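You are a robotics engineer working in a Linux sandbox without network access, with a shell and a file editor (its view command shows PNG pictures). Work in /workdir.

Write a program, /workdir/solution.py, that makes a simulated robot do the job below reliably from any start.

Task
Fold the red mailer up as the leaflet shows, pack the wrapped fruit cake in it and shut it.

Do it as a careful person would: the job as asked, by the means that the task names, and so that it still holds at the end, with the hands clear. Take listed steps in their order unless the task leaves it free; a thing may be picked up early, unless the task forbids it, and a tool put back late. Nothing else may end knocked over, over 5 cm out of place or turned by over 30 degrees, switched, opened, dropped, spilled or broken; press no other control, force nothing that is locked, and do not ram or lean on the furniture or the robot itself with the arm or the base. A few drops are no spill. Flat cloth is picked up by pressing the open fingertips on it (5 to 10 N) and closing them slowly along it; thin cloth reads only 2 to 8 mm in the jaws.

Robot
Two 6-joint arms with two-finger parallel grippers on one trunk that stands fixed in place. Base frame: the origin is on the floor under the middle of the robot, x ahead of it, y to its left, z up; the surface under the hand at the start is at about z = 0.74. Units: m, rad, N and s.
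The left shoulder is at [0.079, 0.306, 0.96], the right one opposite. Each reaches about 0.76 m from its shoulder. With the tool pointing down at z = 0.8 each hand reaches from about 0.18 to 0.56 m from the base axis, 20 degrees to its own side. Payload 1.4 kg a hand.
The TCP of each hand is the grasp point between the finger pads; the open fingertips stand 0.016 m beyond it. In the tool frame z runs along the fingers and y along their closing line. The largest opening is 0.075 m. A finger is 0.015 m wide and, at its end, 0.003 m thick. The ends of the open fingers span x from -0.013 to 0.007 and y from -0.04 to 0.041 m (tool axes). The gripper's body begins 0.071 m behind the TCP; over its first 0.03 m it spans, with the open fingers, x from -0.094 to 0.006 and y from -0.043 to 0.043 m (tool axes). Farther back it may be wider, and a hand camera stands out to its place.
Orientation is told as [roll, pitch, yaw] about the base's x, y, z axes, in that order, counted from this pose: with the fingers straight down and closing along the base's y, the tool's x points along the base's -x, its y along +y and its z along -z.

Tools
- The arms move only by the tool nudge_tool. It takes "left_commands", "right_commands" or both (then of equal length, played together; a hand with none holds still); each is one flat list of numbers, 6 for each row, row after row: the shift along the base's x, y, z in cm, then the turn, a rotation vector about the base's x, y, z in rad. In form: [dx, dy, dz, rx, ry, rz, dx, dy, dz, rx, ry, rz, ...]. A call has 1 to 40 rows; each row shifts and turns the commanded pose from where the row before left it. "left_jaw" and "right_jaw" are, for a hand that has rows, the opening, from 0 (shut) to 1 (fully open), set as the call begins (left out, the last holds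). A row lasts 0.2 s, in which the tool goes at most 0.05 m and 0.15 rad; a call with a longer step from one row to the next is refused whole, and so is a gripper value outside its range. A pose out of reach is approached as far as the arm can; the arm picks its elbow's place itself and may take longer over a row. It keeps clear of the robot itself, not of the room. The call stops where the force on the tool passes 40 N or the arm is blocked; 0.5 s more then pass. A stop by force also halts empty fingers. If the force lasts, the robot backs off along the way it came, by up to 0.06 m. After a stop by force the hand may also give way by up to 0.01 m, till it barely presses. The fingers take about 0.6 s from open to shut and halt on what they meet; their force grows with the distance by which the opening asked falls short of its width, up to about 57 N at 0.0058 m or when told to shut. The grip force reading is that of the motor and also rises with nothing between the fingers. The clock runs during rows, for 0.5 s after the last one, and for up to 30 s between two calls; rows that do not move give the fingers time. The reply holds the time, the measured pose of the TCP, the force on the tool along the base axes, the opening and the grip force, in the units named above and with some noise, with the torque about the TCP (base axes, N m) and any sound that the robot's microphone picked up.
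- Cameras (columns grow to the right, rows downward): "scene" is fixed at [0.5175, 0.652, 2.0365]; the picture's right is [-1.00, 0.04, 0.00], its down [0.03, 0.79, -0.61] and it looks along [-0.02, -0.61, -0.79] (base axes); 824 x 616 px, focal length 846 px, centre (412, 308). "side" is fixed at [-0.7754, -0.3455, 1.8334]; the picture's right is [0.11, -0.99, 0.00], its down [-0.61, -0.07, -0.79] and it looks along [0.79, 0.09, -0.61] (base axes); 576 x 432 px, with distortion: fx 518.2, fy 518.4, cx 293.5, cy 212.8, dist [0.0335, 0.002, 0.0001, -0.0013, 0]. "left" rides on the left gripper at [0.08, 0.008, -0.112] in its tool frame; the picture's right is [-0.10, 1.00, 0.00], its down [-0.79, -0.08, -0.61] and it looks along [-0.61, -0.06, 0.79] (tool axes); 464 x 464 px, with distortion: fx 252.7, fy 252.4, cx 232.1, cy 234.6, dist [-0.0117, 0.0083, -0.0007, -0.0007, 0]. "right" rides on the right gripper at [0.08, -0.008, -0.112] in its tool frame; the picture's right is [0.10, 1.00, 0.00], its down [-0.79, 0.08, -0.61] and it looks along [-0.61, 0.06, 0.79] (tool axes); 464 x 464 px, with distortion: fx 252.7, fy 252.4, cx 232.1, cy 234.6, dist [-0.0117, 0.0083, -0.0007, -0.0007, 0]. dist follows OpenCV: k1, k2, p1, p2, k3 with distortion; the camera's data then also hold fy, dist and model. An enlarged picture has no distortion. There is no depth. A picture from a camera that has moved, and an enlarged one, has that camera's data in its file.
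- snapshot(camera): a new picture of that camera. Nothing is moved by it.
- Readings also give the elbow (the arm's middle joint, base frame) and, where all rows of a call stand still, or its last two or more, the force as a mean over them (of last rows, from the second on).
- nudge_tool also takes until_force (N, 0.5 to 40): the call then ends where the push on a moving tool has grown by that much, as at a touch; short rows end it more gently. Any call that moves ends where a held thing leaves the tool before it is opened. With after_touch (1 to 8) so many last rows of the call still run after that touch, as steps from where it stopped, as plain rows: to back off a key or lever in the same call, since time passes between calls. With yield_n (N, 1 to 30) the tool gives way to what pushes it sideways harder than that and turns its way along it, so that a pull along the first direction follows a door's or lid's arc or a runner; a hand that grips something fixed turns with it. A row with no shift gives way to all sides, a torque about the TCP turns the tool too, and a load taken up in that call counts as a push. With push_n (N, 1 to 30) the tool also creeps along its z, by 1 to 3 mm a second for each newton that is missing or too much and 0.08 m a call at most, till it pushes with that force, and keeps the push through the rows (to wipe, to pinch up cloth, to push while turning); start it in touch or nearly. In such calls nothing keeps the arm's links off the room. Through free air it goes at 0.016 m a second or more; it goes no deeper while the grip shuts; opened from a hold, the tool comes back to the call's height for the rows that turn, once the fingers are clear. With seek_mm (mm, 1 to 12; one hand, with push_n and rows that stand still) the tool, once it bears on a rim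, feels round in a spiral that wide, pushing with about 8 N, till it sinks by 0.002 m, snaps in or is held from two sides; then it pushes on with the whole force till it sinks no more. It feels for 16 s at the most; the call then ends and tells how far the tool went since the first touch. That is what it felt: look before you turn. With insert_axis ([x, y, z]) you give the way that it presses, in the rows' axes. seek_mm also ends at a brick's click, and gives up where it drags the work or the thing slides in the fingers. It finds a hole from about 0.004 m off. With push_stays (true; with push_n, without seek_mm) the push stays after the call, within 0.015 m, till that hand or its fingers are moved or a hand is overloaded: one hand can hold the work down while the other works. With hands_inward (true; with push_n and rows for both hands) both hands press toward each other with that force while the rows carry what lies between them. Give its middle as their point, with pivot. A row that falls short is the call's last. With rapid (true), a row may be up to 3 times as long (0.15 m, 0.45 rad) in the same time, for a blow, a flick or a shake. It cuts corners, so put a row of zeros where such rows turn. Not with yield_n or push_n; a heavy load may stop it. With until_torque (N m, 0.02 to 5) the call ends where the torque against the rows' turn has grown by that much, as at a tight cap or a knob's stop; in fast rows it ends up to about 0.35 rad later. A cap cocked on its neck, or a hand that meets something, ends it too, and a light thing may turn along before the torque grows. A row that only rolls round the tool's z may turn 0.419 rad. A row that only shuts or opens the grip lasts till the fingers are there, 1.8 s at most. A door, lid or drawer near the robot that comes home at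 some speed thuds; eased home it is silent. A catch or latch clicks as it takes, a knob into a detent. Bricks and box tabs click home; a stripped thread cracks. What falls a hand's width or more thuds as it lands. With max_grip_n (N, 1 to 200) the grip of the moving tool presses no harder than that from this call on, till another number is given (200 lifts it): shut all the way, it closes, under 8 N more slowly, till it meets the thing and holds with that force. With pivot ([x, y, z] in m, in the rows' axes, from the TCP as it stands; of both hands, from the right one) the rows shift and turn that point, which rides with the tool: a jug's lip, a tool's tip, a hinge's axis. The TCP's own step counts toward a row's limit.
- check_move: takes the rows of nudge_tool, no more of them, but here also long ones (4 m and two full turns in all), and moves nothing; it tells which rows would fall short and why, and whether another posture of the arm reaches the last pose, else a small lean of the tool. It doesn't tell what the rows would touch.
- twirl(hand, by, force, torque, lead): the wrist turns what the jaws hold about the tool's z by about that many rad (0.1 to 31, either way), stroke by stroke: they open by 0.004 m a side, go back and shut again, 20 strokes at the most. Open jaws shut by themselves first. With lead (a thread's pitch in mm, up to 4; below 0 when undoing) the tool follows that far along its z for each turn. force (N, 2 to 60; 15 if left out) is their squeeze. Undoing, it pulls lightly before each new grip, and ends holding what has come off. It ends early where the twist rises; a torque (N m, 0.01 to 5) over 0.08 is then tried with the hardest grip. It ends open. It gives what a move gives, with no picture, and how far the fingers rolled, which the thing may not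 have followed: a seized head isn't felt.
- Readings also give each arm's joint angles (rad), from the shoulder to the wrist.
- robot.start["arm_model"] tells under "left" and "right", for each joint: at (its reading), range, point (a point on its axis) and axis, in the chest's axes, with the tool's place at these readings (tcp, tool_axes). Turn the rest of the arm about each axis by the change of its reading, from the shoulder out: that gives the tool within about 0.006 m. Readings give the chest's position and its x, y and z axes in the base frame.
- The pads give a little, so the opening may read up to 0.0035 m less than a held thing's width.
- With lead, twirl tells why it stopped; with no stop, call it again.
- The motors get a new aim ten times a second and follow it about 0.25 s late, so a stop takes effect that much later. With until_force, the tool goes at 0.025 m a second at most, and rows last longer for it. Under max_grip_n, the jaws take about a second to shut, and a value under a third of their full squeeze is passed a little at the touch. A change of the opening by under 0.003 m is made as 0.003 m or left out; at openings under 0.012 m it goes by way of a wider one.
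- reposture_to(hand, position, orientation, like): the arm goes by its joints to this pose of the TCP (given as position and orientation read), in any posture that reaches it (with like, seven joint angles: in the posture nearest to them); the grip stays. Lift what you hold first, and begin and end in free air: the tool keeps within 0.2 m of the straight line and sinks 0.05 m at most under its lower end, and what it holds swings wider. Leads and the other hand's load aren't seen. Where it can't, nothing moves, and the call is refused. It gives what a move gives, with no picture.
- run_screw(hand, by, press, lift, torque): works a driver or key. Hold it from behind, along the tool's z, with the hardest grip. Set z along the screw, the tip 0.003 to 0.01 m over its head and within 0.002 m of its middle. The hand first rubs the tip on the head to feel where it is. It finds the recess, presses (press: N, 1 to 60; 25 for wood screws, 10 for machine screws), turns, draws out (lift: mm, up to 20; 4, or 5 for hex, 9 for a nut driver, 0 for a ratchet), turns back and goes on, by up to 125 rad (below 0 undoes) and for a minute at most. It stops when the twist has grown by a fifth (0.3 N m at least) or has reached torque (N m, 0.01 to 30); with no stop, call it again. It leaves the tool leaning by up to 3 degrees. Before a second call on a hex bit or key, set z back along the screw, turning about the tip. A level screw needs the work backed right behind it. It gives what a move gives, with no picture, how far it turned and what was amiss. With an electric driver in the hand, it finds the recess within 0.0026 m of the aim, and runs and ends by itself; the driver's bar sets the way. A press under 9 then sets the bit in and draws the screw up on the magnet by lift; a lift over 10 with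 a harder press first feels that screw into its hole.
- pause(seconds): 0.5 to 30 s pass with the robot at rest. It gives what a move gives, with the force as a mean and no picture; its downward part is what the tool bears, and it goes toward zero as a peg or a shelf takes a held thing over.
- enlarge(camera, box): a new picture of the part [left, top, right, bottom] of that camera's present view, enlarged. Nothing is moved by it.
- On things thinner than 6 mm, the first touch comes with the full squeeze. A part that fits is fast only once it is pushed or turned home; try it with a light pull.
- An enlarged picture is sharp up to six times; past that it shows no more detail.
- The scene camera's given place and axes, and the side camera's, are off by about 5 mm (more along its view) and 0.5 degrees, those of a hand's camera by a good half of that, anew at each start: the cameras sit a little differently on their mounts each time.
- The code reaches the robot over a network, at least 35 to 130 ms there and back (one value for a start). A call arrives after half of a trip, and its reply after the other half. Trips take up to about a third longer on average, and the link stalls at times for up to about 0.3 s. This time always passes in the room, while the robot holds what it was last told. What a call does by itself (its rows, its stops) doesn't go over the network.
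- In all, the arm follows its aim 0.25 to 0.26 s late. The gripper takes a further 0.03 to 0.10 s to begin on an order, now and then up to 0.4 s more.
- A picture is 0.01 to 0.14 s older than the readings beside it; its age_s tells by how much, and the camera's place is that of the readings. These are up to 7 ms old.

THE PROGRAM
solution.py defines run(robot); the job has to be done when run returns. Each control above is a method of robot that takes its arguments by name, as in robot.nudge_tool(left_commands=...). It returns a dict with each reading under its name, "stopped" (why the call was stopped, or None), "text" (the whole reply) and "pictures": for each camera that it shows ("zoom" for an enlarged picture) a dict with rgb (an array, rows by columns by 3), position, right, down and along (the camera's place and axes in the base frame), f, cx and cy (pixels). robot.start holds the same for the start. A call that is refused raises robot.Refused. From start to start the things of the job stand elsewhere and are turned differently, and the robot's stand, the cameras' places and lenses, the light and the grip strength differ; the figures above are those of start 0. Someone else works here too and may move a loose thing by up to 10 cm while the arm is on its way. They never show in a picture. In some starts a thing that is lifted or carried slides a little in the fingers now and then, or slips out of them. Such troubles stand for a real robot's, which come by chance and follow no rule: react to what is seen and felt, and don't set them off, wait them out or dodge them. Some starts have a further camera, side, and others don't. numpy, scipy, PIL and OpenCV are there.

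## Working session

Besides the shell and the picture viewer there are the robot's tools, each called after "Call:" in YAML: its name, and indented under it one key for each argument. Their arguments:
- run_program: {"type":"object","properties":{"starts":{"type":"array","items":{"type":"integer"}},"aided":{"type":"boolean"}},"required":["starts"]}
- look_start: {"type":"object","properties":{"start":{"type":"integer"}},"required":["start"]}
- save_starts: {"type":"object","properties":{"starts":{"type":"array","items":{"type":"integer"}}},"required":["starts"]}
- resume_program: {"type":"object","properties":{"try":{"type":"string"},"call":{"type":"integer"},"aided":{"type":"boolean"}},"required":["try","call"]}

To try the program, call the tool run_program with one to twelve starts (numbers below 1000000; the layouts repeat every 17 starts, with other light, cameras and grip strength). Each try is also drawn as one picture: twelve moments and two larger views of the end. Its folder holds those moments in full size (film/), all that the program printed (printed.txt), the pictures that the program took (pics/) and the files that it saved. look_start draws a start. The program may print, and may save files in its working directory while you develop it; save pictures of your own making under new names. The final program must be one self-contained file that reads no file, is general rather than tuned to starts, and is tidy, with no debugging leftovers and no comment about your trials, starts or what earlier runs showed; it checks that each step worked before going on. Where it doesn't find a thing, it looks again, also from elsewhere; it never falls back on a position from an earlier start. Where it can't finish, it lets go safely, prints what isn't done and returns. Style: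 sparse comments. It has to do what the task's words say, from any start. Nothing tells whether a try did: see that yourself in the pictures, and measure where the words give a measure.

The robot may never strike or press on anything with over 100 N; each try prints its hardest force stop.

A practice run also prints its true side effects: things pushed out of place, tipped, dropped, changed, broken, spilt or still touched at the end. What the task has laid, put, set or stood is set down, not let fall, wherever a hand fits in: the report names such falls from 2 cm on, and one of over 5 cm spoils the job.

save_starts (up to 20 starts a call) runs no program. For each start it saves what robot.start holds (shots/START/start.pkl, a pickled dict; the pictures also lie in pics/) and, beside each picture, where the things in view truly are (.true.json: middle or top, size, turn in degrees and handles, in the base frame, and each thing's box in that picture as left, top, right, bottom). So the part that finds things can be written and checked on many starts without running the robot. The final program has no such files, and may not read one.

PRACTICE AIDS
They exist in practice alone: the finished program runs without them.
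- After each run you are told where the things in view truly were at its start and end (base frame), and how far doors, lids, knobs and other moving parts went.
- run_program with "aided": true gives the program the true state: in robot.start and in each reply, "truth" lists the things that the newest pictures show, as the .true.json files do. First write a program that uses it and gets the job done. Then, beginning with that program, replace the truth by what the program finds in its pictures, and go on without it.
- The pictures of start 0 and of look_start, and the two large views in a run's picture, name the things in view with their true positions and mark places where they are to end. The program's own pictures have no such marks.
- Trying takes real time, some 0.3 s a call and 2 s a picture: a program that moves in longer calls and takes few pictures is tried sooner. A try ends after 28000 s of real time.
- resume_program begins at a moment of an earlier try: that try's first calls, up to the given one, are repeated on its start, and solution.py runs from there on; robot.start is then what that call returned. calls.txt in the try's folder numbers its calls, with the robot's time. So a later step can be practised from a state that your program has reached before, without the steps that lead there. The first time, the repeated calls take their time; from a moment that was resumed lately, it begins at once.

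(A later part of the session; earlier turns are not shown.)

Call:
run_program:
  starts: [16]
  aided: true

```text
start 16: the program ran to its end; ended at 1 s after 10 calls; force stops 0; side effects: none; picture: runs/002_start16/film.png
truly, at the start (base frame, m): red mailer middle [0.302, -0.111, 0.741], turned -125.0 degrees; wrapped fruit cake middle [0.535, 0.04, 0.759], turned -85.0 degrees; red mailer inside top [0.306, -0.113, 0.743], turned -125.0 degrees; red mailer left front ear middle [0.304, 0.05, 0.741], turned to -0.0 degrees (shut 90.0, open 0.0); red mailer back wall middle [0.378, -0.164, 0.741], turned to -0.0 degrees (shut 90.0, open 0.0); red mailer right outer wall middle [0.222, -0.225, 0.741], turned to 0.0 degrees (shut 90.0, open 0.0); red mailer right back ear middle [0.301, -0.272, 0.741], turned to 0.0 degrees (shut 90.0, open 0.0); red mailer front wall middle [0.226, -0.057, 0.741], turned to 0.0 degrees (shut 90.0, open 0.0); red mailer right wall top middle [0.202, -0.254, 0.741], turned to 0.0 degrees (shut 90.0, open 0.0); red mailer right front ear middle [0.151, -0.166, 0.741], turned to -0.0 degrees (shut 90.0, open 0.0); red mailer left outer wall middle [0.383, 0.004, 0.741], turned to 0.0 degrees (shut 90.0, open 0.0); red mailer right inner wall middle [0.182, -0.282, 0.741], turned to 0.0 degrees (shut 90.0, open 0.0); red mailer left wall top middle [0.403, 0.032, 0.741], turned to 0.0 degrees (shut 90.0, open 0.0); red mailer lid middle [0.453, -0.217, 0.741], turned to -0.0 degrees (shut 90.0, open 0.0); red mailer left inner wall middle [0.423, 0.06, 0.741], turned to 0.0 degrees (shut 90.0, open 0.0); red mailer right lid wing middle [0.385, -0.316, 0.741], turned to 0.0 degrees (shut 90.0, open 0.0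)
truly, at the end (base frame, m): red mailer middle [0.302, -0.111, 0.741], turned -125.0 degrees; wrapped fruit cake middle [0.535, 0.04, 0.759], turned -85.0 degrees; red mailer inside top [0.306, -0.113, 0.743], turned -125.0 degrees; red mailer left front ear middle [0.304, 0.05, 0.741], turned to -0.0 degrees (shut 90.0, open 0.0); red mailer back wall middle [0.378, -0.164, 0.741], turned to -0.0 degrees (shut 90.0, open 0.0); red mailer right outer wall middle [0.222, -0.225, 0.741], turned to 0.0 degrees (shut 90.0, open 0.0); red mailer right back ear middle [0.301, -0.272, 0.741], turned to 0.0 degrees (shut 90.0, open 0.0); red mailer front wall middle [0.226, -0.057, 0.741], turned to 0.0 degrees (shut 90.0, open 0.0); red mailer right wall top middle [0.202, -0.254, 0.741], turned to 0.0 degrees (shut 90.0, open 0.0); red mailer right front ear middle [0.151, -0.166, 0.741], turned to -0.0 degrees (shut 90.0, open 0.0); red mailer left outer wall middle [0.383, 0.004, 0.741], turned to 0.0 degrees (shut 90.0, open 0.0); red mailer right inner wall middle [0.182, -0.282, 0.741], turned to 0.0 degrees (shut 90.0, open 0.0); red mailer left wall top middle [0.403, 0.032, 0.741], turned to 0.0 degrees (shut 90.0, open 0.0); red mailer lid middle [0.453, -0.217, 0.741], turned to -0.0 degrees (shut 90.0, open 0.0); red mailer left inner wall middle [0.423, 0.06, 0.741], turned to 0.0 degrees (shut 90.0, open 0.0); red mailer right lid wing middle [0.385, -0.316, 0.741], turned to 0.0 degrees (shut 90.0, open 0.0)
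truly, parts that move: red mailer left front ear turns from 90 (shut) to 0 (open) degrees: -0 at the start, -0 to -0 on the way, -0 at the end; red mailer back wall turns from 90 (shut) to 0 (open) degrees: -0 at the start, -0 to -0 on the way, -0 at the end; red mailer right outer wall turns from 90 (shut) to 0 (open) degrees: 0 at the start, 0 to 0 on the way, 0 at the end; red mailer right back ear turns from 90 (shut) to 0 (open) degrees: 0 at the start, 0 to 0 on the way, 0 at the end; red mailer front wall turns from 90 (shut) to 0 (open) degrees: 0 at the start, 0 to 0 on the way, 0 at the end; red mailer right wall top turns from 90 (shut) to 0 (open) degrees: 0 at the start, 0 to 0 on the way, 0 at the end; red mailer right front ear turns from 90 (shut) to 0 (open) degrees: -0 at the start, -0 to -0 on the way, -0 at the end; red mailer left outer wall turns from 90 (shut) to 0 (open) degrees: 0 at the start, 0 to 0 on the way, 0 at the end
.146, 0.741], 'now': -0.0, 'shut_open': [90.0, 0.0]}, {'name': 'red mailer right outer wall', 'centre': [0.222, -0.225, 0.741], 'moves': 'turns', 'axis': [-0.82, 0.58, 0.0], 'pivot': [0.24, -0.199, 0.741], 'now': 0.0, 'shut_open': [90.0, 0.0]}, {'name': 'red mailer right back ear', 'centre': [0.301, -0.272, 0.741], 'handles': [[0.285, -0.288, 0.741]], 'moves': 'turns', 'axis': [-0.82, 0.58, 0.0], 'pivot': [0.319, -0.25, 0.741], 'now': 0.0, 'shut_open': [90.0, 0.0]}, {'name': 'red mailer front wall', 'centre': [0.226, -0.057, 0.741], 'moves': 'turns', 'axis': [0.58, 0.82, 0.0], 'pivot': [0.252, -0.075, 0.741], 'now': 0.0, 'shut_open': [90.0, 0.0]}, {'name': 'red mailer right wall top', 'centre': [0.202, -0.254, 0.741], 'moves': 'turns', 'axis': [-0.82, 0.58, 0.0], 'pivot': [0.204, -0.251, 0.741], 'now': 0.0, 'shut_open': [90.0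, 0.0]}, {'name': 'red mailer right front ear', 'centre': [0.151, -0.166, 0.741], 'handles': [[0.142, -0.186, 0.741]], 'moves': 'turns', 'axis': [-0.82, 0.58, 0.0], 'pivot': [0.165, -0.143, 0.741], 'now': -0.0, 'shut_open': [90.0, 0.0]}, {'name': 'red mailer left outer wall', 'centre': [0.383, 0.004, 0.741], 'moves': 'turns', 'axis': [0.82, -0.58, 0.0], 'pivot': [0.365, -0.022, 0.741], 'now': 0.0, 'shut_open': [90.0, 0.0]}, {'name': 'red mailer right inner wall', 'centre': [0.182, -0.282, 0.741], 'handles': [[0.169, -0.301, 0.741]], 'moves': 'turns', 'axis': [-0.82, 0.58, 0.0], 'pivot': [0.2, -0.256, 0.741], 'now': 0.0, 'shut_open': [90.0, 0.0]}, {'name': 'red mailer left wall top', 'centre': [0.403, 0.032, 0.741], 'moves': 'turns', 'axis': [0.82, -0.58, 0.0], 'pivot': [0.401, 0.029, 0.741], 'now': 0.0, 'shut_open': [90.0, 0.0]}, {'name': 'red mailer lid', 'centre': [0.453, -0.217, 0.741], 'moves': 'turns', 'axis': [-0.58, -0.82, 0.0], 'pivot': [0.404, -0.182, 0.741], 'now': -0.0, 'shut_open': [90.0, 0.0]}, {'name': 'red mailer left inner wall', 'centre': [0.423, 0.06, 0.741], 'handles': [[0.436, 0.079, 0.741]], 'moves': 'turns', 'axis': [0.82, -0.58, 0.0], 'pivot': [0.405, 0.035, 0.741], 'now': 0.0, 'shut_open': [90.0, 0.0]}, {'name': 'red mailer right lid wing', 'centre': [0.385, -0.316, 0.741], 'handles': [[0.382, -0.342, 0.741]], 'moves': 'turns', 'axis': [-0.82, 0.58, 0.0], 'pivot': [0.396, -0.295, 0.741], 'now': 0.0, 'shut_open': [90.0, 0.0]}]
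5.13 times; it has an f, cx and cy of its own {'position': (3,), 'right': (3,), 'down': (3,), 'along': (3,), 'f': 3742.7, 'cx': -1066.4, 'cy': -523.6, 'age_s': 0.071, 'rgb': (616, 824, 3)}
```

```bash
cd /workdir; ls runs/002_start16 runs/002_start16/*/; python3 -c "
import cv2,glob,numpy as np
f=sorted(glob.glob('runs/002_start16/pics/*zoom*.png'))
print(f)
ims=[cv2.resize(cv2.imread(x),(660,493),interpolation=cv2.INTER_AREA) for x in f[1:]]
cv2.imwrite('v/leaf.png',np.vstack([np.hstack(ims[r*3:r*3+3]) for r in range(3)]))
"
```

```text
runs/002_start16:
calls.txt
film
film.png
pics
printed.txt
solution.py

runs/002_start16/film/:
00_0s.png
01_0s.png
02_0s.png
03_0s.png
04_0s.png
05_0s.png
06_1s.png
07_1s.png
08_1s.png
09_1s.png
10_1s.png
11_1s.png

runs/002_start16/pics/:
000_left.json
000_left.png
000_right.json
000_right.png
000_scene.json
000_scene.png
000_side.json
000_side.png
001_zoom.json
001_zoom.png
002_zoom.json
002_zoom.png
003_zoom.json
003_zoom.png
004_zoom.json
004_zoom.png
005_zoom.json
005_zoom.png
006_zoom.json
006_zoom.png
007_zoom.json
007_zoom.png
008_zoom.json
008_zoom.png
009_zoom.json
009_zoom.png
010_zoom.json
010_zoom.png
['runs/002_start16/pics/001_zoom.png', 'runs/002_start16/pics/002_zoom.png', 'runs/002_start16/pics/003_zoom.png', 'runs/002_start16/pics/004_zoom.png', 'runs/002_start16/pics/005_zoom.png', 'runs/002_start16/pics/006_zoom.png', 'runs/002_start16/pics/007_zoom.png', 'runs/002_start16/pics/008_zoom.png', 'runs/002_start16/pics/009_zoom.png', 'runs/002_start16/pics/010_zoom.png']
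```

View /workdir/v/leaf.png

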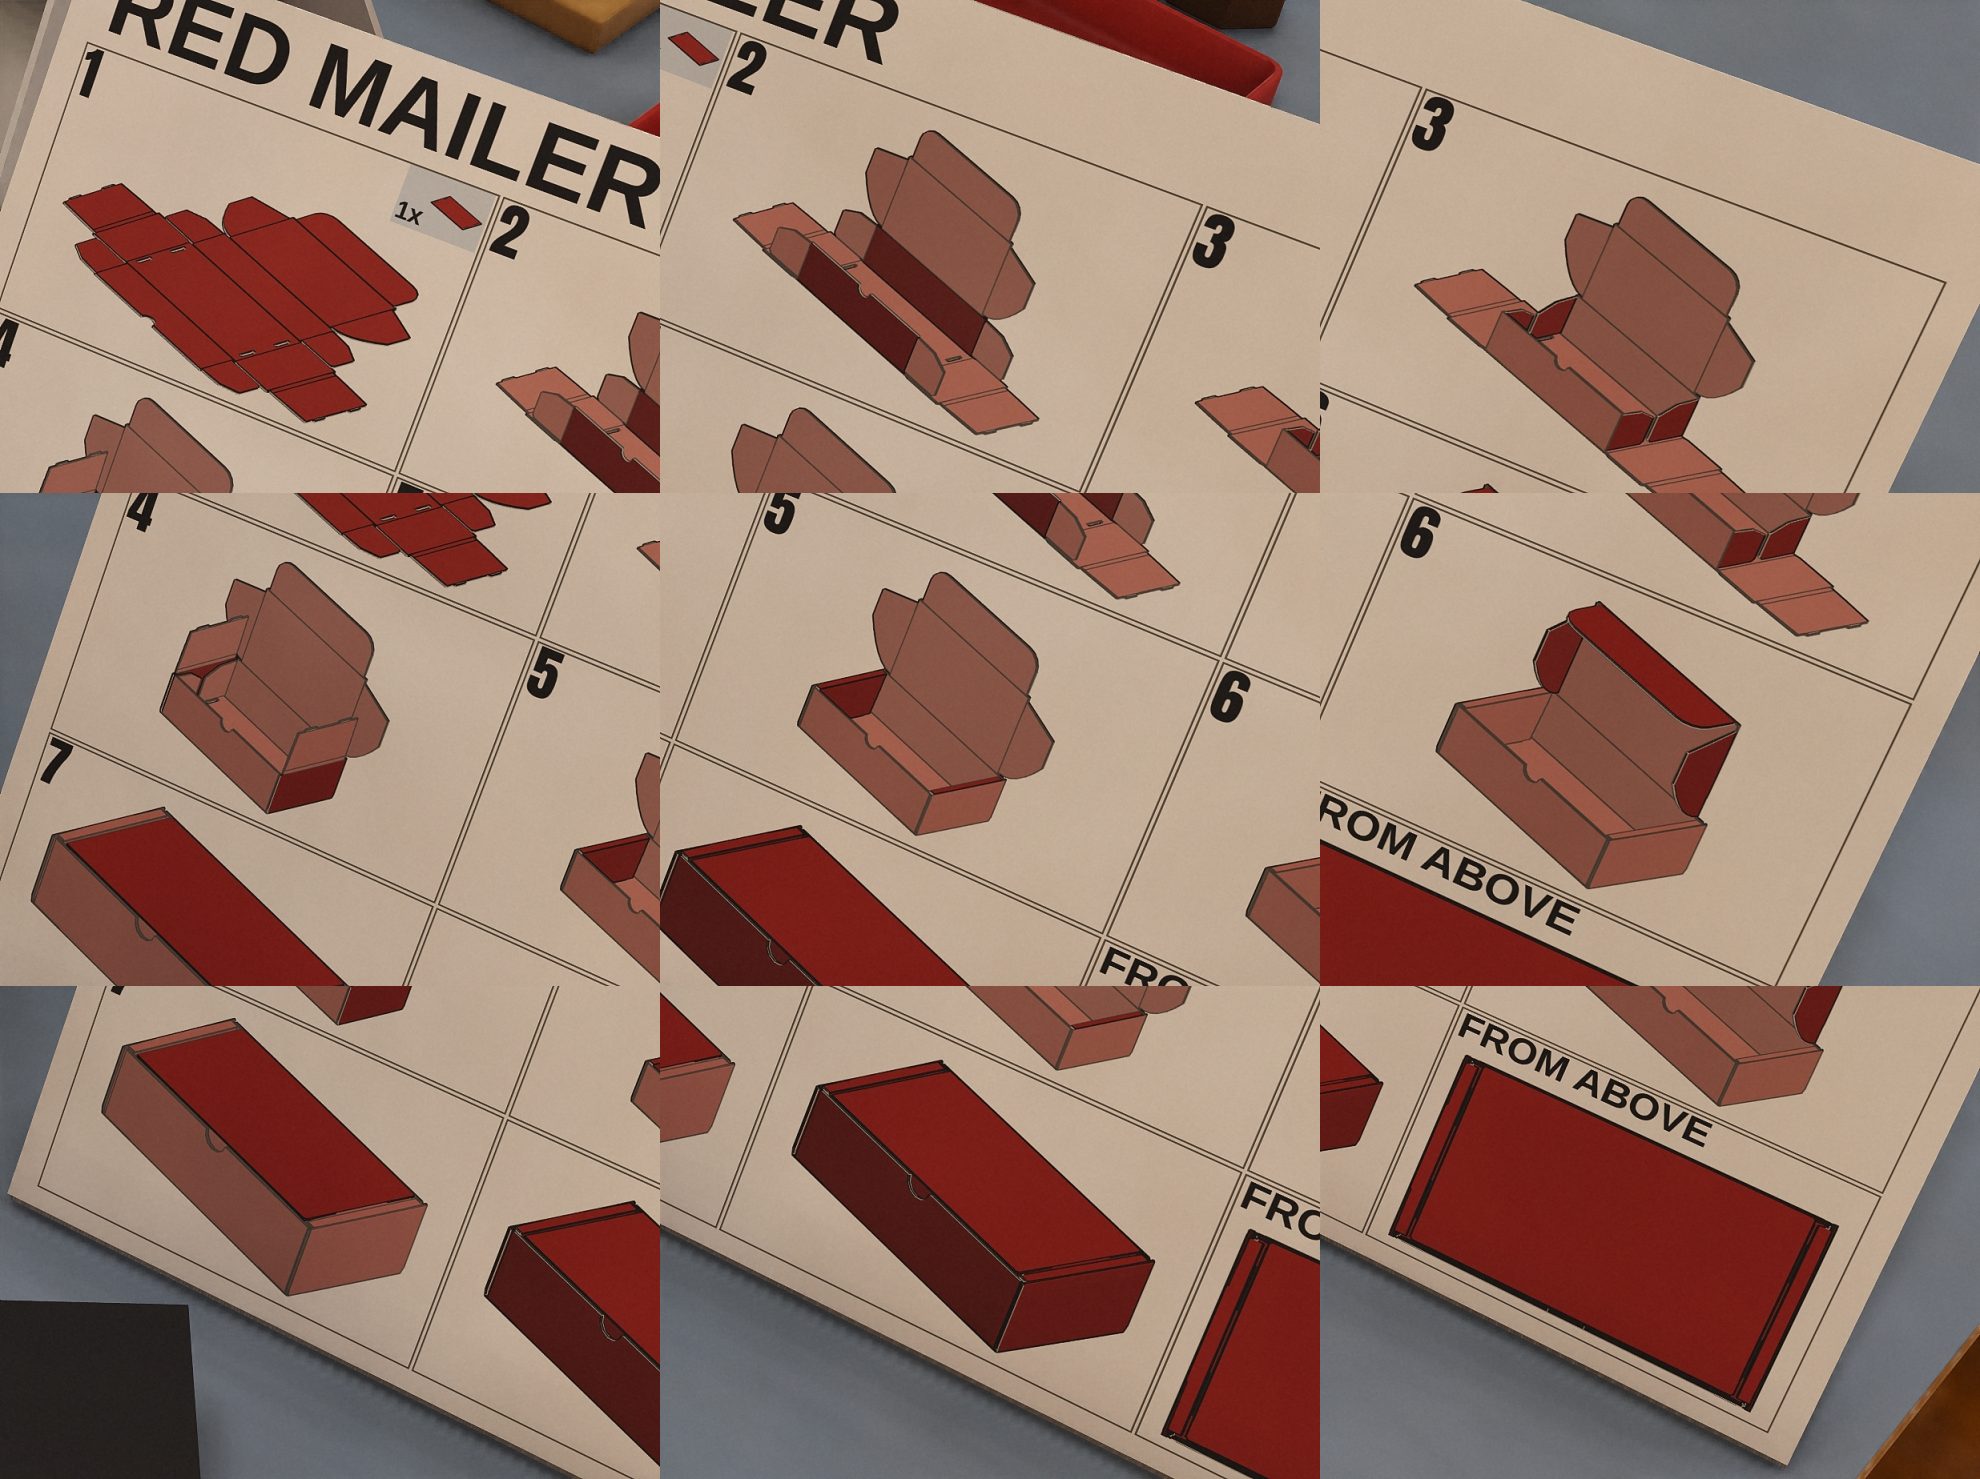

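```bash
cd /workdir; cat > solution.py <<'E'
import numpy as np, pickle
def run(robot):
    p=robot.start['pictures']['scene']
    out=[]
    for x in (280,380,480):
        for y in (220,310,400):
            r=robot.enlarge(camera='scene',box=[x,y,x+140,y+105]); out.append(r['pictures']['zoom'])
    pickle.dump((out,robot.start['truth']),open('zooms.pkl','wb'))
    print([k for k in dir(robot) if not k.startswith('_')])
E
```

```text
(no output)
```

Call:
run_program:
  starts: [2]
  aided: true

```text
start 2: the program ran to its end; ended at 1 s after 9 calls; force stops 0; side effects: none; picture: runs/003_start2/film.png
truly, at the start (base frame, m): red mailer middle [0.37, -0.065, 0.741], turned -117.0 degrees; wrapped fruit cake middle [0.632, 0.167, 0.759], turned 20.0 degrees; red mailer inside top [0.374, -0.066, 0.743], turned -117.0 degrees; red mailer left front ear middle [0.35, 0.095, 0.741], turned to -0.0 degrees (shut 90.0, open 0.0); red mailer right outer wall middle [0.306, -0.189, 0.741], turned to 0.0 degrees (shut 90.0, open 0.0); red mailer right front ear middle [0.228, -0.14, 0.741], turned to -0.0 degrees (shut 90.0, open 0.0); red mailer right wall top middle [0.29, -0.22, 0.741], turned to 0.0 degrees (shut 90.0, open 0.0); red mailer front wall middle [0.288, -0.022, 0.741], turned to 0.0 degrees (shut 90.0, open 0.0); red mailer right inner wall middle [0.275, -0.25, 0.741], turned to 0.0 degrees (shut 90.0, open 0.0); red mailer right back ear middle [0.391, -0.224, 0.741], turned to 0.0 degrees (shut 90.0, open 0.0); red mailer left outer wall middle [0.435, 0.06, 0.741], turned to 0.0 degrees (shut 90.0, open 0.0); red mailer left wall top middle [0.451, 0.091, 0.741], turned to 0.0 degrees (shut 90.0, open 0.0); red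 mailer back wall middle [0.453, -0.107, 0.741], turned to -0.0 degrees (shut 90.0, open 0.0); red mailer left inner wall middle [0.466, 0.121, 0.741], turned to 0.0 degrees (shut 90.0, open 0.0); red mailer right lid wing middle [0.48, -0.256, 0.741], turned to 0.0 degrees (shut 90.0, open 0.0); red mailer lid middle [0.534, -0.149, 0.741], turned to -0.0 degrees (shut 90.0, open 0.0)
truly, at the end (base frame, m): red mailer middle [0.37, -0.065, 0.741], turned -117.0 degrees; wrapped fruit cake middle [0.632, 0.167, 0.759], turned 20.0 degrees; red mailer inside top [0.374, -0.066, 0.743], turned -117.0 degrees; red mailer left front ear middle [0.35, 0.095, 0.741], turned to -0.0 degrees (shut 90.0, open 0.0); red mailer right outer wall middle [0.306, -0.189, 0.741], turned to 0.0 degrees (shut 90.0, open 0.0); red mailer right front ear middle [0.228, -0.14, 0.741], turned to -0.0 degrees (shut 90.0, open 0.0); red mailer right wall top middle [0.29, -0.22, 0.741], turned to 0.0 degrees (shut 90.0, open 0.0); red mailer front wall middle [0.288, -0.022, 0.741], turned to 0.0 degrees (shut 90.0, open 0.0); red mailer right inner wall middle [0.275, -0.25, 0.741], turned to 0.0 degrees (shut 90.0, open 0.0); red mailer right back ear middle [0.391, -0.224, 0.741], turned to 0.0 degrees (shut 90.0, open 0.0); red mailer left outer wall middle [0.435, 0.06, 0.741], turned to 0.0 degrees (shut 90.0, open 0.0); red mailer left wall top middle [0.451, 0.091, 0.741], turned to 0.0 degrees (shut 90.0, open 0.0); red mailer back wall middle [0.453, -0.107, 0.741], turned to -0.0 degrees (shut 90.0, open 0.0); red mailer left inner wall middle [0.466, 0.121, 0.741], turned to 0.0 degrees (shut 90.0, open 0.0); red mailer right lid wing middle [0.48, -0.256, 0.741], turned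 to 0.0 degrees (shut 90.0, open 0.0); red mailer lid middle [0.534, -0.149, 0.741], turned to -0.0 degrees (shut 90.0, open 0.0)
truly, parts that move: red mailer left front ear turns from 90 (shut) to 0 (open) degrees: -0 at the start, -0 to -0 on the way, -0 at the end; red mailer right outer wall turns from 90 (shut) to 0 (open) degrees: 0 at the start, 0 to 0 on the way, 0 at the end; red mailer right front ear turns from 90 (shut) to 0 (open) degrees: -0 at the start, -0 to -0 on the way, -0 at the end; red mailer right wall top turns from 90 (shut) to 0 (open) degrees: 0 at the start, 0 to 0 on the way, 0 at the end; red mailer front wall turns from 90 (shut) to 0 (open) degrees: 0 at the start, 0 to 0 on the way, 0 at the end; red mailer right inner wall turns from 90 (shut) to 0 (open) degrees: 0 at the start, 0 to 0 on the way, 0 at the end; red mailer right back ear turns from 90 (shut) to 0 (open) degrees: 0 at the start, 0 to 0 on the way, 0 at the end; red mailer left outer wall turns from 90 (shut) to 0 (open) degrees: 0 at the start, 0 to 0 on the way, 0 at the end
['Refused', 'start']
```

```bash
cd /workdir; cat > rect0.py <<'E'
import pickle, numpy as np, cv2, json
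out,T=pickle.load(open('runs/003_start2/zooms.pkl','rb'))
s=pickle.load(open('shots/2/start.pkl','rb'))
c=np.array([0.37,-0.065]); psi=np.radians(-27.0)
R=np.array([[np.cos(psi),-np.sin(psi)],[np.sin(psi),np.cos(psi)]])
k=3.0
X=np.arange(-140,320,1/k); Y=np.arange(260,-260,-1/k)
XX,YY=np.meshgrid(X,Y)
P=np.dstack([c[0]+(R[0,0]*XX+R[0,1]*YY)/1000,c[1]+(R[1,0]*XX+R[1,1]*YY)/1000,XX*0+0.743])
im=np.zeros(XX.shape+(3,),np.uint8)
for p in [s['pictures']['scene']]+out:
    d=P-p['position']; z=d@p['along']; u=d@p['right']/z*p['f']+p['cx']-.5; v=d@p['down']/z*p['f']+p['cy']-.5
    m=(u>1)&(v>1)&(u<p['rgb'].shape[1]-2)&(v<p['rgb'].shape[0]-2)
    im[m]=cv2.remap(p['rgb'],u.astype('f4'),v.astype('f4'),cv2.INTER_LINEAR)[m]
im=im[...,::-1].copy()
cv2.imwrite('v/rect.png',im)
for i in [0,2,16,7,1,9,4]:
    T={}
    for cam in ['scene','side','left','right']:
        for t in json.load(open(f'shots/{i}/pics/000_{cam}.true.json'))['things']: T.setdefault(t['name'],t)
    if i==0: A={}
    m=T['red mailer']; psi=np.radians(m['yaw']+90); R=np.array([[np.cos(psi),-np.sin(psi)],[np.sin(psi),np.cos(psi)]])
    for n,t in T.items():
        if 'pivot' in t:
            A.setdefault(n,[]).append(np.r_[R.T@(np.array(t['pivot'][:2])-m['centre'][:2]),R.T@(np.array(t['centre'][:2])-m['centre'][:2]),R.T@(np.array(t.get('handles',[[np.nan]*3])[0][:2])-m['centre'][:2])]*1000)
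for n,a in A.items(): print(n,len(a),np.round(np.mean(a,0),1))
E
python3 rect0.py
```

```text
red mailer front wall 7 [-61.4   0.2 -92.9   0.3   nan   nan]
red mailer right front ear 7 [ -93.6 -104.9  -91.8 -132.3  -87.7 -154.1]
red mailer right outer wall 7 [ 2.000e-01 -1.082e+02  1.000e-01 -1.399e+02        nan        nan]
red mailer right wall top 7 [ 2.000e-01 -1.712e+02  1.000e-01 -1.748e+02        nan        nan]
red mailer right inner wall 7 [ 0.000e+00 -1.779e+02  1.000e-01 -2.090e+02  0.000e+00 -2.324e+02]
red mailer left front ear 5 [-93.6 105.2 -91.4 132.5 -87.7 154.6]
red mailer back wall 7 [61.6  0.4 93.2  0.2  nan  nan]
red mailer right back ear 7 [  93.9 -104.5   91.6 -132.2   88.1 -154.4]
red mailer left outer wall 7 [2.000e-01 1.084e+02 1.000e-01 1.402e+02       nan       nan]
red mailer left wall top 5 [1.000e-01 1.718e+02 1.000e-01 1.751e+02       nan       nan]
red mailer left back ear 5 [ 93.6 105.1  91.4 132.3  87.8 154.5]
red mailer left inner wall 4 [4.000e-01 1.784e+02 2.000e-01 2.092e+02 5.000e-01 2.327e+02]
red mailer lid 7 [1.246e+02 1.000e-01 1.845e+02 2.000e-01       nan       nan]
red mailer right lid wing 5 [ 182.6  -96.8  185.4 -120.3  198.3 -143. ]
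red mailer left lid wing 2 [182.5  96.3 185.1 120.1 198.2 142.6]
red mailer tuck flap 2 [243.6  -0.7 272.2  -0.6 291.8  -0.5]
```

View /workdir/v/rect.png

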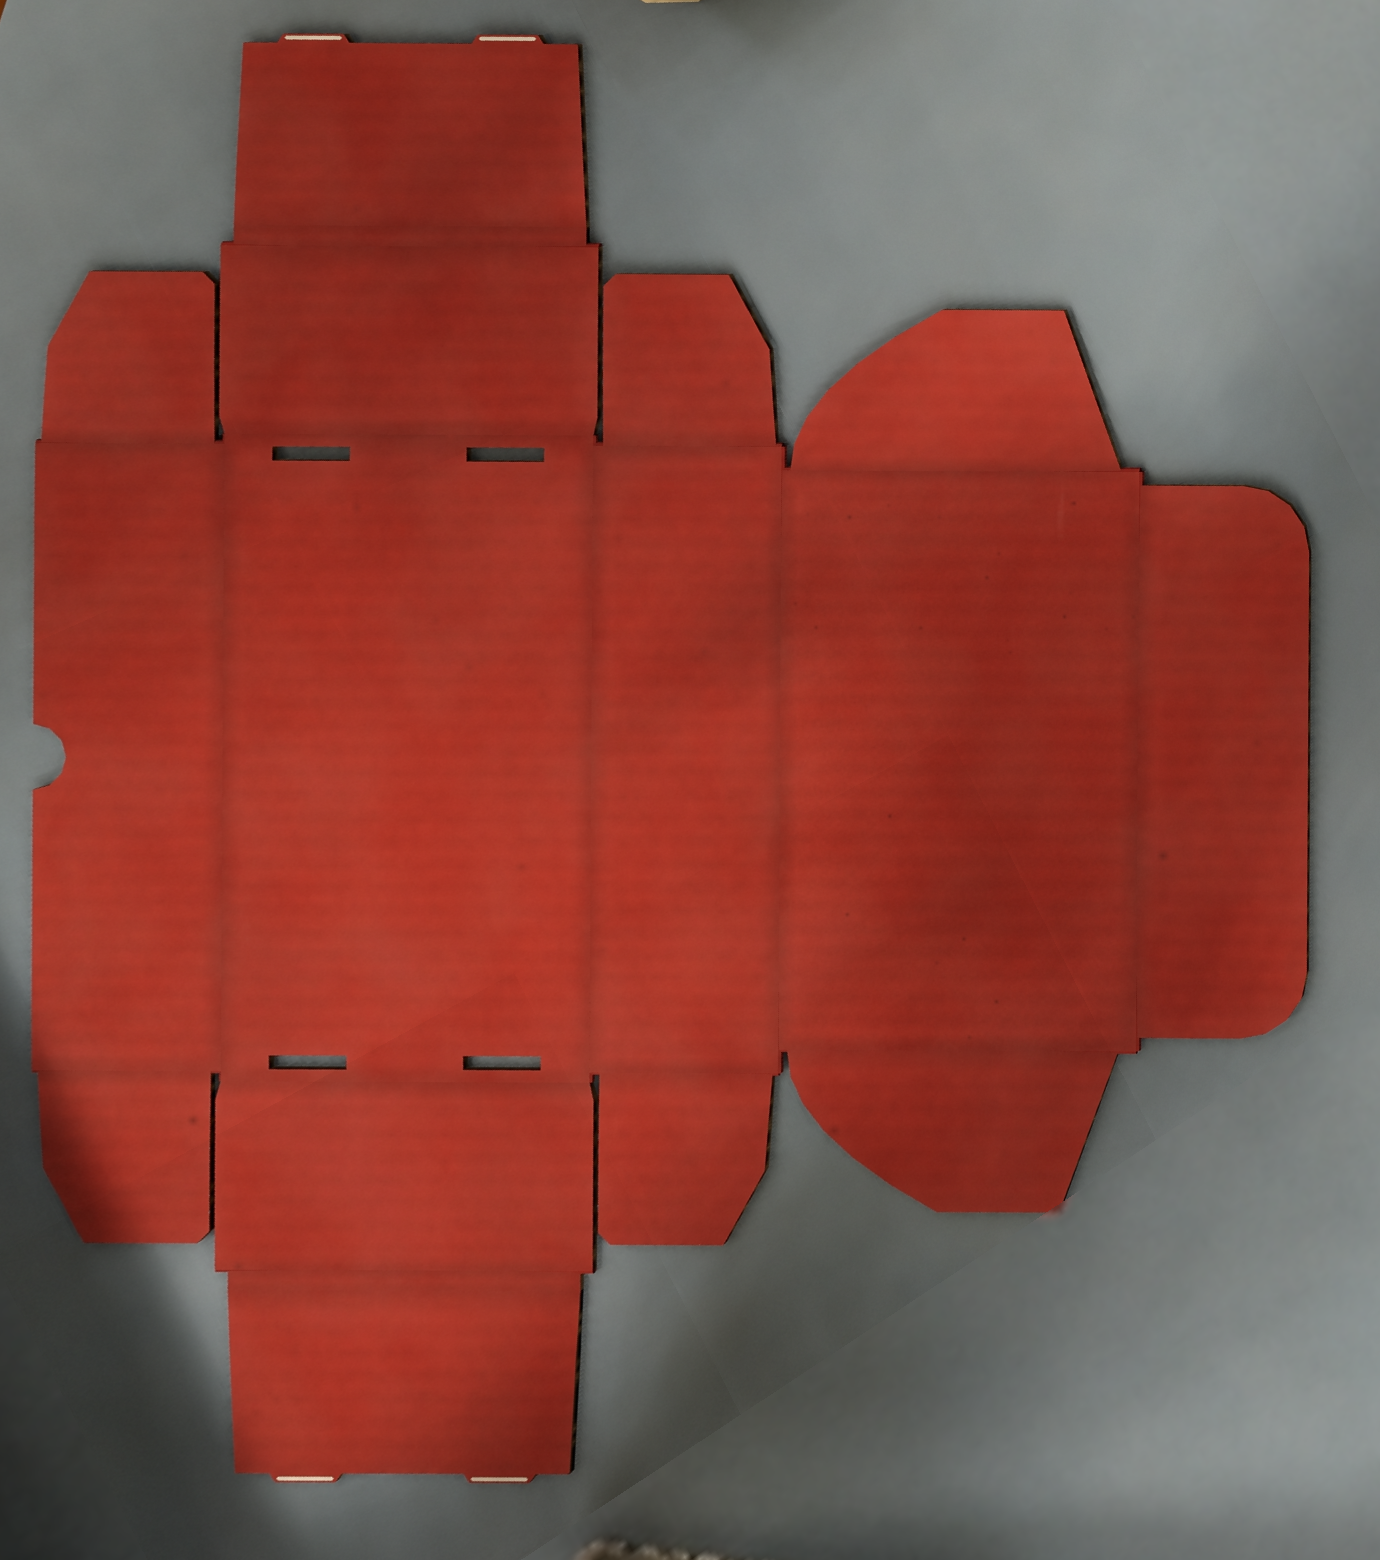

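```bash
cd /workdir
cat > solution.py <<'E'
import numpy as np, pickle, time
from scipy.spatial.transform import Rotation as Ro
D=np.diag([-1.,1,-1])
def pose(r,h): return np.array(r[h+'_position']), Ro.from_euler('xyz',r[h+'_orientation']).as_matrix()
def run(robot):
    r=robot.start
    cmd={h:pose(r,h) for h in ('left','right')}
    log=[]
    def go(**tg):
        n=1
        for h,(p,R) in tg.items():
            n=max(n,int(np.ceil(np.linalg.norm(np.array(p)-cmd[h][0])/0.03)),int(np.ceil(np.linalg.norm(Ro.from_matrix(R@cmd[h][1].T).as_rotvec())/0.12)))
        kw={}
        for h,(p,R) in tg.items():
            row=list((np.array(p)-cmd[h][0])/n*100)+list(Ro.from_matrix(R@cmd[h][1].T).as_rotvec()/n)
            kw[h+'_commands']=[float(x) for x in row]*n
            cmd[h]=(np.array(p),R)
        t=time.time(); r=robot.nudge_tool(**kw); 
        for h in tg:
            p,R=pose(r,h); print(h,n,'err',np.round((p-cmd[h][0])*1000,1),np.round(np.degrees(Ro.from_matrix(R@cmd[h][1].T).as_rotvec()),1),r[h+'_ft_force'],r['stopped'],list(r['pictures']),round(time.time()-t,1),r['t'])
        return r
    def E(*a): return Ro.from_euler('xyz',a,degrees=True).as_matrix()
    def zoom(p,w=150):
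        c=robot.start['pictures']['scene']; d=np.array(p)-c['position']; z=d@c['along']; u=d@c['right']/z*c['f']+c['cx']; v=d@c['down']/z*c['f']+c['cy']
        r=robot.enlarge(camera='scene',box=[int(u-w*2/3),int(v-w/2),int(u+w*2/3),int(v+w/2)]); log.append(r)
    r=go(left=([0.3,0.3,1.0],E(0,0,0)),right=([0.40,-0.1,0.9],E(0,0,0)))
    print(r['text'])
    zoom([0.42,-0.1,0.96],200)
    r=go(right=([0.40,-0.05,0.9],E(0,0,90))); zoom([0.4,-0.03,0.96],200)
    r=go(right=([0.45,-0.05,0.9],E(0,-45,0))); zoom([0.43,-0.05,0.95],200)
    r=go(right=([0.45,0.0,0.9],E(0,-45,70))); zoom([0.45,-0.02,0.95],200)
    r=robot.nudge_tool(right_commands=[0]*18,right_jaw=0); print(r['text']); zoom([0.45,-0.02,0.95],200)
    log.append(robot.snapshot(camera='right'))
    print(robot.check_move(right_commands=[30,0,0,0,0,0,10,0,0,0,0,0])['text'])
    pickle.dump(log,open('log.pkl','wb'))
E
```

```text
(no output)
```

Call:
run_program:
  starts: [2]

```text
start 2: the program ran to its end; ended at 15 s after 12 calls; force stops 0; side effects: none; picture: runs/004_start2/film.png
truly, at the start (base frame, m): red mailer middle [0.37, -0.065, 0.741], turned -117.0 degrees; wrapped fruit cake middle [0.632, 0.167, 0.759], turned 20.0 degrees; red mailer inside top [0.374, -0.066, 0.743], turned -117.0 degrees; red mailer left front ear middle [0.35, 0.095, 0.741], turned to -0.0 degrees (shut 90.0, open 0.0); red mailer right outer wall middle [0.306, -0.189, 0.741], turned to 0.0 degrees (shut 90.0, open 0.0); red mailer right front ear middle [0.228, -0.14, 0.741], turned to -0.0 degrees (shut 90.0, open 0.0); red mailer right wall top middle [0.29, -0.22, 0.741], turned to 0.0 degrees (shut 90.0, open 0.0); red mailer front wall middle [0.288, -0.022, 0.741], turned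 to 0.0 degrees (shut 90.0, open 0.0); red mailer right inner wall middle [0.275, -0.25, 0.741], turned to 0.0 degrees (shut 90.0, open 0.0); red mailer right back ear middle [0.391, -0.224, 0.741], turned to 0.0 degrees (shut 90.0, open 0.0); red mailer left outer wall middle [0.435, 0.06, 0.741], turned to 0.0 degrees (shut 90.0, open 0.0); red mailer left wall top middle [0.451, 0.091, 0.741], turned to 0.0 degrees (shut 90.0, open 0.0); red mailer back wall middle [0.453, -0.107, 0.741], turned to -0.0 degrees (shut 90.0, open 0.0); red mailer left inner wall middle [0.466, 0.121, 0.741], turned to 0.0 degrees (shut 90.0, open 0.0); red mailer right lid wing middle [0.48, -0.256, 0.741], turned to 0.0 degrees (shut 90.0, open 0.0); red mailer lid middle [0.534, -0.149, 0.741], turned to -0.0 degrees (shut 90.0, open 0.0)
truly, at the end (base frame, m): red mailer middle [0.37, -0.065, 0.741], turned -117.0 degrees; wrapped fruit cake middle [0.632, 0.167, 0.759], turned 20.0 degrees; red mailer inside top [0.374, -0.066, 0.743], turned -117.0 degrees; red mailer left back ear middle [0.513, 0.011, 0.741], turned to 0.0 degrees (shut 90.0, open 0.0); red mailer left outer wall middle [0.435, 0.06, 0.741], turned to 0.0 degrees (shut 90.0, open 0.0); red mailer left wall top middle [0.451, 0.091, 0.741], turned to 0.0 degrees (shut 90.0, open 0.0); red mailer back wall middle [0.453, -0.107, 0.741], turned to -0.0 degrees (shut 90.0, open 0.0); red mailer left inner wall middle [0.466, 0.121, 0.741], turned to 0.0 degrees (shut 90.0, open 0.0); red mailer left front ear middle [0.35, 0.095, 0.741], turned to -0.0 degrees (shut 90.0, open 0.0); red mailer left lid wing middle [0.59, -0.042, 0.741], turned to 0.0 degrees (shut 90.0, open 0.0); red mailer front wall middle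 [0.288, -0.022, 0.741], turned to 0.0 degrees (shut 90.0, open 0.0); red mailer lid middle [0.534, -0.149, 0.741], turned to -0.0 degrees (shut 90.0, open 0.0); red mailer right back ear middle [0.391, -0.224, 0.741], turned to 0.0 degrees (shut 90.0, open 0.0); red mailer right outer wall middle [0.306, -0.189, 0.741], turned to 0.0 degrees (shut 90.0, open 0.0); red mailer tuck flap middle [0.613, -0.189, 0.741], turned to -0.0 degrees (shut 90.0, open 0.0); red mailer right lid wing middle [0.48, -0.256, 0.741], turned to 0.0 degrees (shut 90.0, open 0.0)
truly, parts that move: red mailer left front ear turns from 90 (shut) to 0 (open) degrees: -0 at the start, -0 to -0 on the way, -0 at the end; red mailer right outer wall turns from 90 (shut) to 0 (open) degrees: 0 at the start, 0 to 0 on the way, 0 at the end; red mailer right front ear turns from 90 (shut) to 0 (open) degrees: -0 at the start, -0 to -0 on the way, -0 at the end; red mailer right wall top turns from 90 (shut) to 0 (open) degrees: 0 at the start, 0 to 0 on the way, 0 at the end; red mailer front wall turns from 90 (shut) to 0 (open) degrees: 0 at the start, 0 to 0 on the way, 0 at the end; red mailer right inner wall turns from 90 (shut) to 0 (open) degrees: 0 at the start, 0 to 0 on the way, 0 at the end; red mailer right back ear turns from 90 (shut) to 0 (open) degrees: 0 at the start, 0 to 0 on the way, 0 at the end; red mailer left outer wall turns from 90 (shut) to 0 (open) degrees: 0 at the start, 0 to 0 on the way, 0 at the end
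left 7 err [-0.6  1.   0.1] [0.1 0.  0.2] [1.4, 0.1, 0.6] None [] 0.8 2.0
right 7 err [-0.3  0.3  1.6] [0.3 0.  0.1] [-1.9, -1.0, -0.4] None [] 0.8 2.0
t: 2.0
left_position: [0.2994, 0.301, 1.0001]
left_orientation: [0.002, 0.0, 0.004]
left_ft_force: [1.4, 0.1, 0.6]
left_torque: [0.01, -0.02, 0.01]
left_opening: 0.075
left_grasp_force: 0.1
left_joint angles: [-0.003, 0.044, 0.0, 1.702, 1.396, 1.573, 0.0]
left_elbow: [0.092, 0.2999, 1.224]
right_position: [0.3997, -0.0997, 0.9016]
right_orientation: [0.005, 0.0, 0.002]
right_ft_force: [-1.9, -1.0, -0.4]
right_torque: [-0.01, 0.04, 0.0]
right_opening: 0.075
right_grasp_force: 0.0
right_joint angles: [0.48, 0.658, 0.0, 1.26, 1.22, 1.566, 0.478]
right_elbow: [0.221, -0.216, 1.169]
left joints allow a turn about the tool's z of: [2.094, -2.094]
right joints allow a turn about the tool's z of: [1.571, -2.618]
chest position: [-0.0, -0.0, 0.9599]
chest axes: [[1.0, 0.0, 0.0], [0.0, 1.0, 0.0], [0.0, 0.0, 1.0]]
right 14 err [ 0.2 -0.2 -1.7] [-0.1  0.3 -0.2] [1.3, 1.2, 0.6] None [] 1.2 5.5
right 15 err [-1.1  0.3 -0.3] [0.1 0.2 0.5] [-1.0, -1.7, -0.4] None [] 1.2 9.5
right 11 err [-1.   0.3  0.7] [ 0.2 -0.1 -0.3] [-2.1, -1.3, 0.3] None [] 1.1 12.5
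t: 14.2
left_position: [0.2991, 0.301, 1.0]
left_orientation: [0.002, 0.0, 0.004]
left_ft_force: [0.9, 0.0, -0.3]
left_mean force: [0.58, -0.09, -0.11]
left_torque: [0.02, 0.02, 0.01]
left_opening: 0.075
left_grasp_force: 0.0
left_joint angles: [-0.003, 0.044, 0.0, 1.702, 1.396, 1.573, 0.0]
left_elbow: [0.092, 0.2999, 1.224]
right_position: [0.4486, 0.0004, 0.9006]
right_orientation: [0.0, -0.789, 1.218]
right_ft_force: [0.8, 0.3, 0.3]
right_mean force: [0.33, 0.25, 0.2]
right_torque: [-0.01, -0.01, 0.01]
right_opening: 0.0
right_grasp_force: 39.5
right_joint angles: [0.548, 0.464, 0.0, 1.709, 0.302, 1.115, -0.51]
right_elbow: [0.1779, -0.228, 1.1959]
right joints allow a turn about the tool's z of: [2.618, -1.571]
chest position: [-0.0, -0.0, 0.9599]
chest axes: [[1.0, 0.0, 0.0], [0.0, 1.0, 0.0], [0.0, 0.0, 1.0]]
right hand would fall short: row 1, 2 (row 1: the arm is stretched; short by 0.147 m and 0.0 rad; no clear posture reaches the last pose from here)
```

```bash
cd /workdir; cat > mont.py <<'E'
import cv2,glob,sys,numpy as np
def mont(files,out,cols=3,w=600,label=True):
    ims=[]
    for f in files:
        im=cv2.imread(f) if isinstance(f,str) else f
        s=min(w/im.shape[1],w*0.75/im.shape[0]) if im.shape[0]!=im.shape[1] else w*0.75/im.shape[0]
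        im=cv2.resize(im,None,fx=s,fy=s,interpolation=cv2.INTER_AREA if s<1 else cv2.INTER_CUBIC)
        c=np.zeros((int(w*.75)+1,w+1,3),np.uint8); c[:im.shape[0],:im.shape[1]]=im
        if label and isinstance(f,str): cv2.putText(c,f.split('/')[-1][:-4],(3,14),0,0.5,(0,255,255),1)
        ims.append(c)
    while len(ims)%cols: ims.append(ims[0]*0)
    cv2.imwrite(out,np.vstack([np.hstack(ims[i:i+cols]) for i in range(0,len(ims),cols)]))
if __name__=='__main__':
    mont(sys.argv[3:],'v/m.png',int(sys.argv[1]),int(sys.argv[2]))
E
ls runs/004_start2/pics | grep png; python3 mont.py 3 600 runs/004_start2/pics/00[1-9]*.png  runs/004_start2/pics/01*.png; cat runs/004_start2/calls.txt | cut -c1-200
```

```text
000_left.png
000_right.png
000_scene.png
000_side.png
002_zoom.png
005_zoom.png
007_zoom.png
010_zoom.png
012_zoom.png
013_right.png
1 2.0 s nudge_tool
2 2.1 s enlarge
3 5.5 s nudge_tool
4 5.8 s enlarge
5 9.5 s nudge_tool
6 9.6 s enlarge
7 12.5 s nudge_tool
8 12.6 s enlarge
9 14.2 s nudge_tool
10 14.3 s enlarge
11 14.5 s snapshot
12 14.6 s check_move
```

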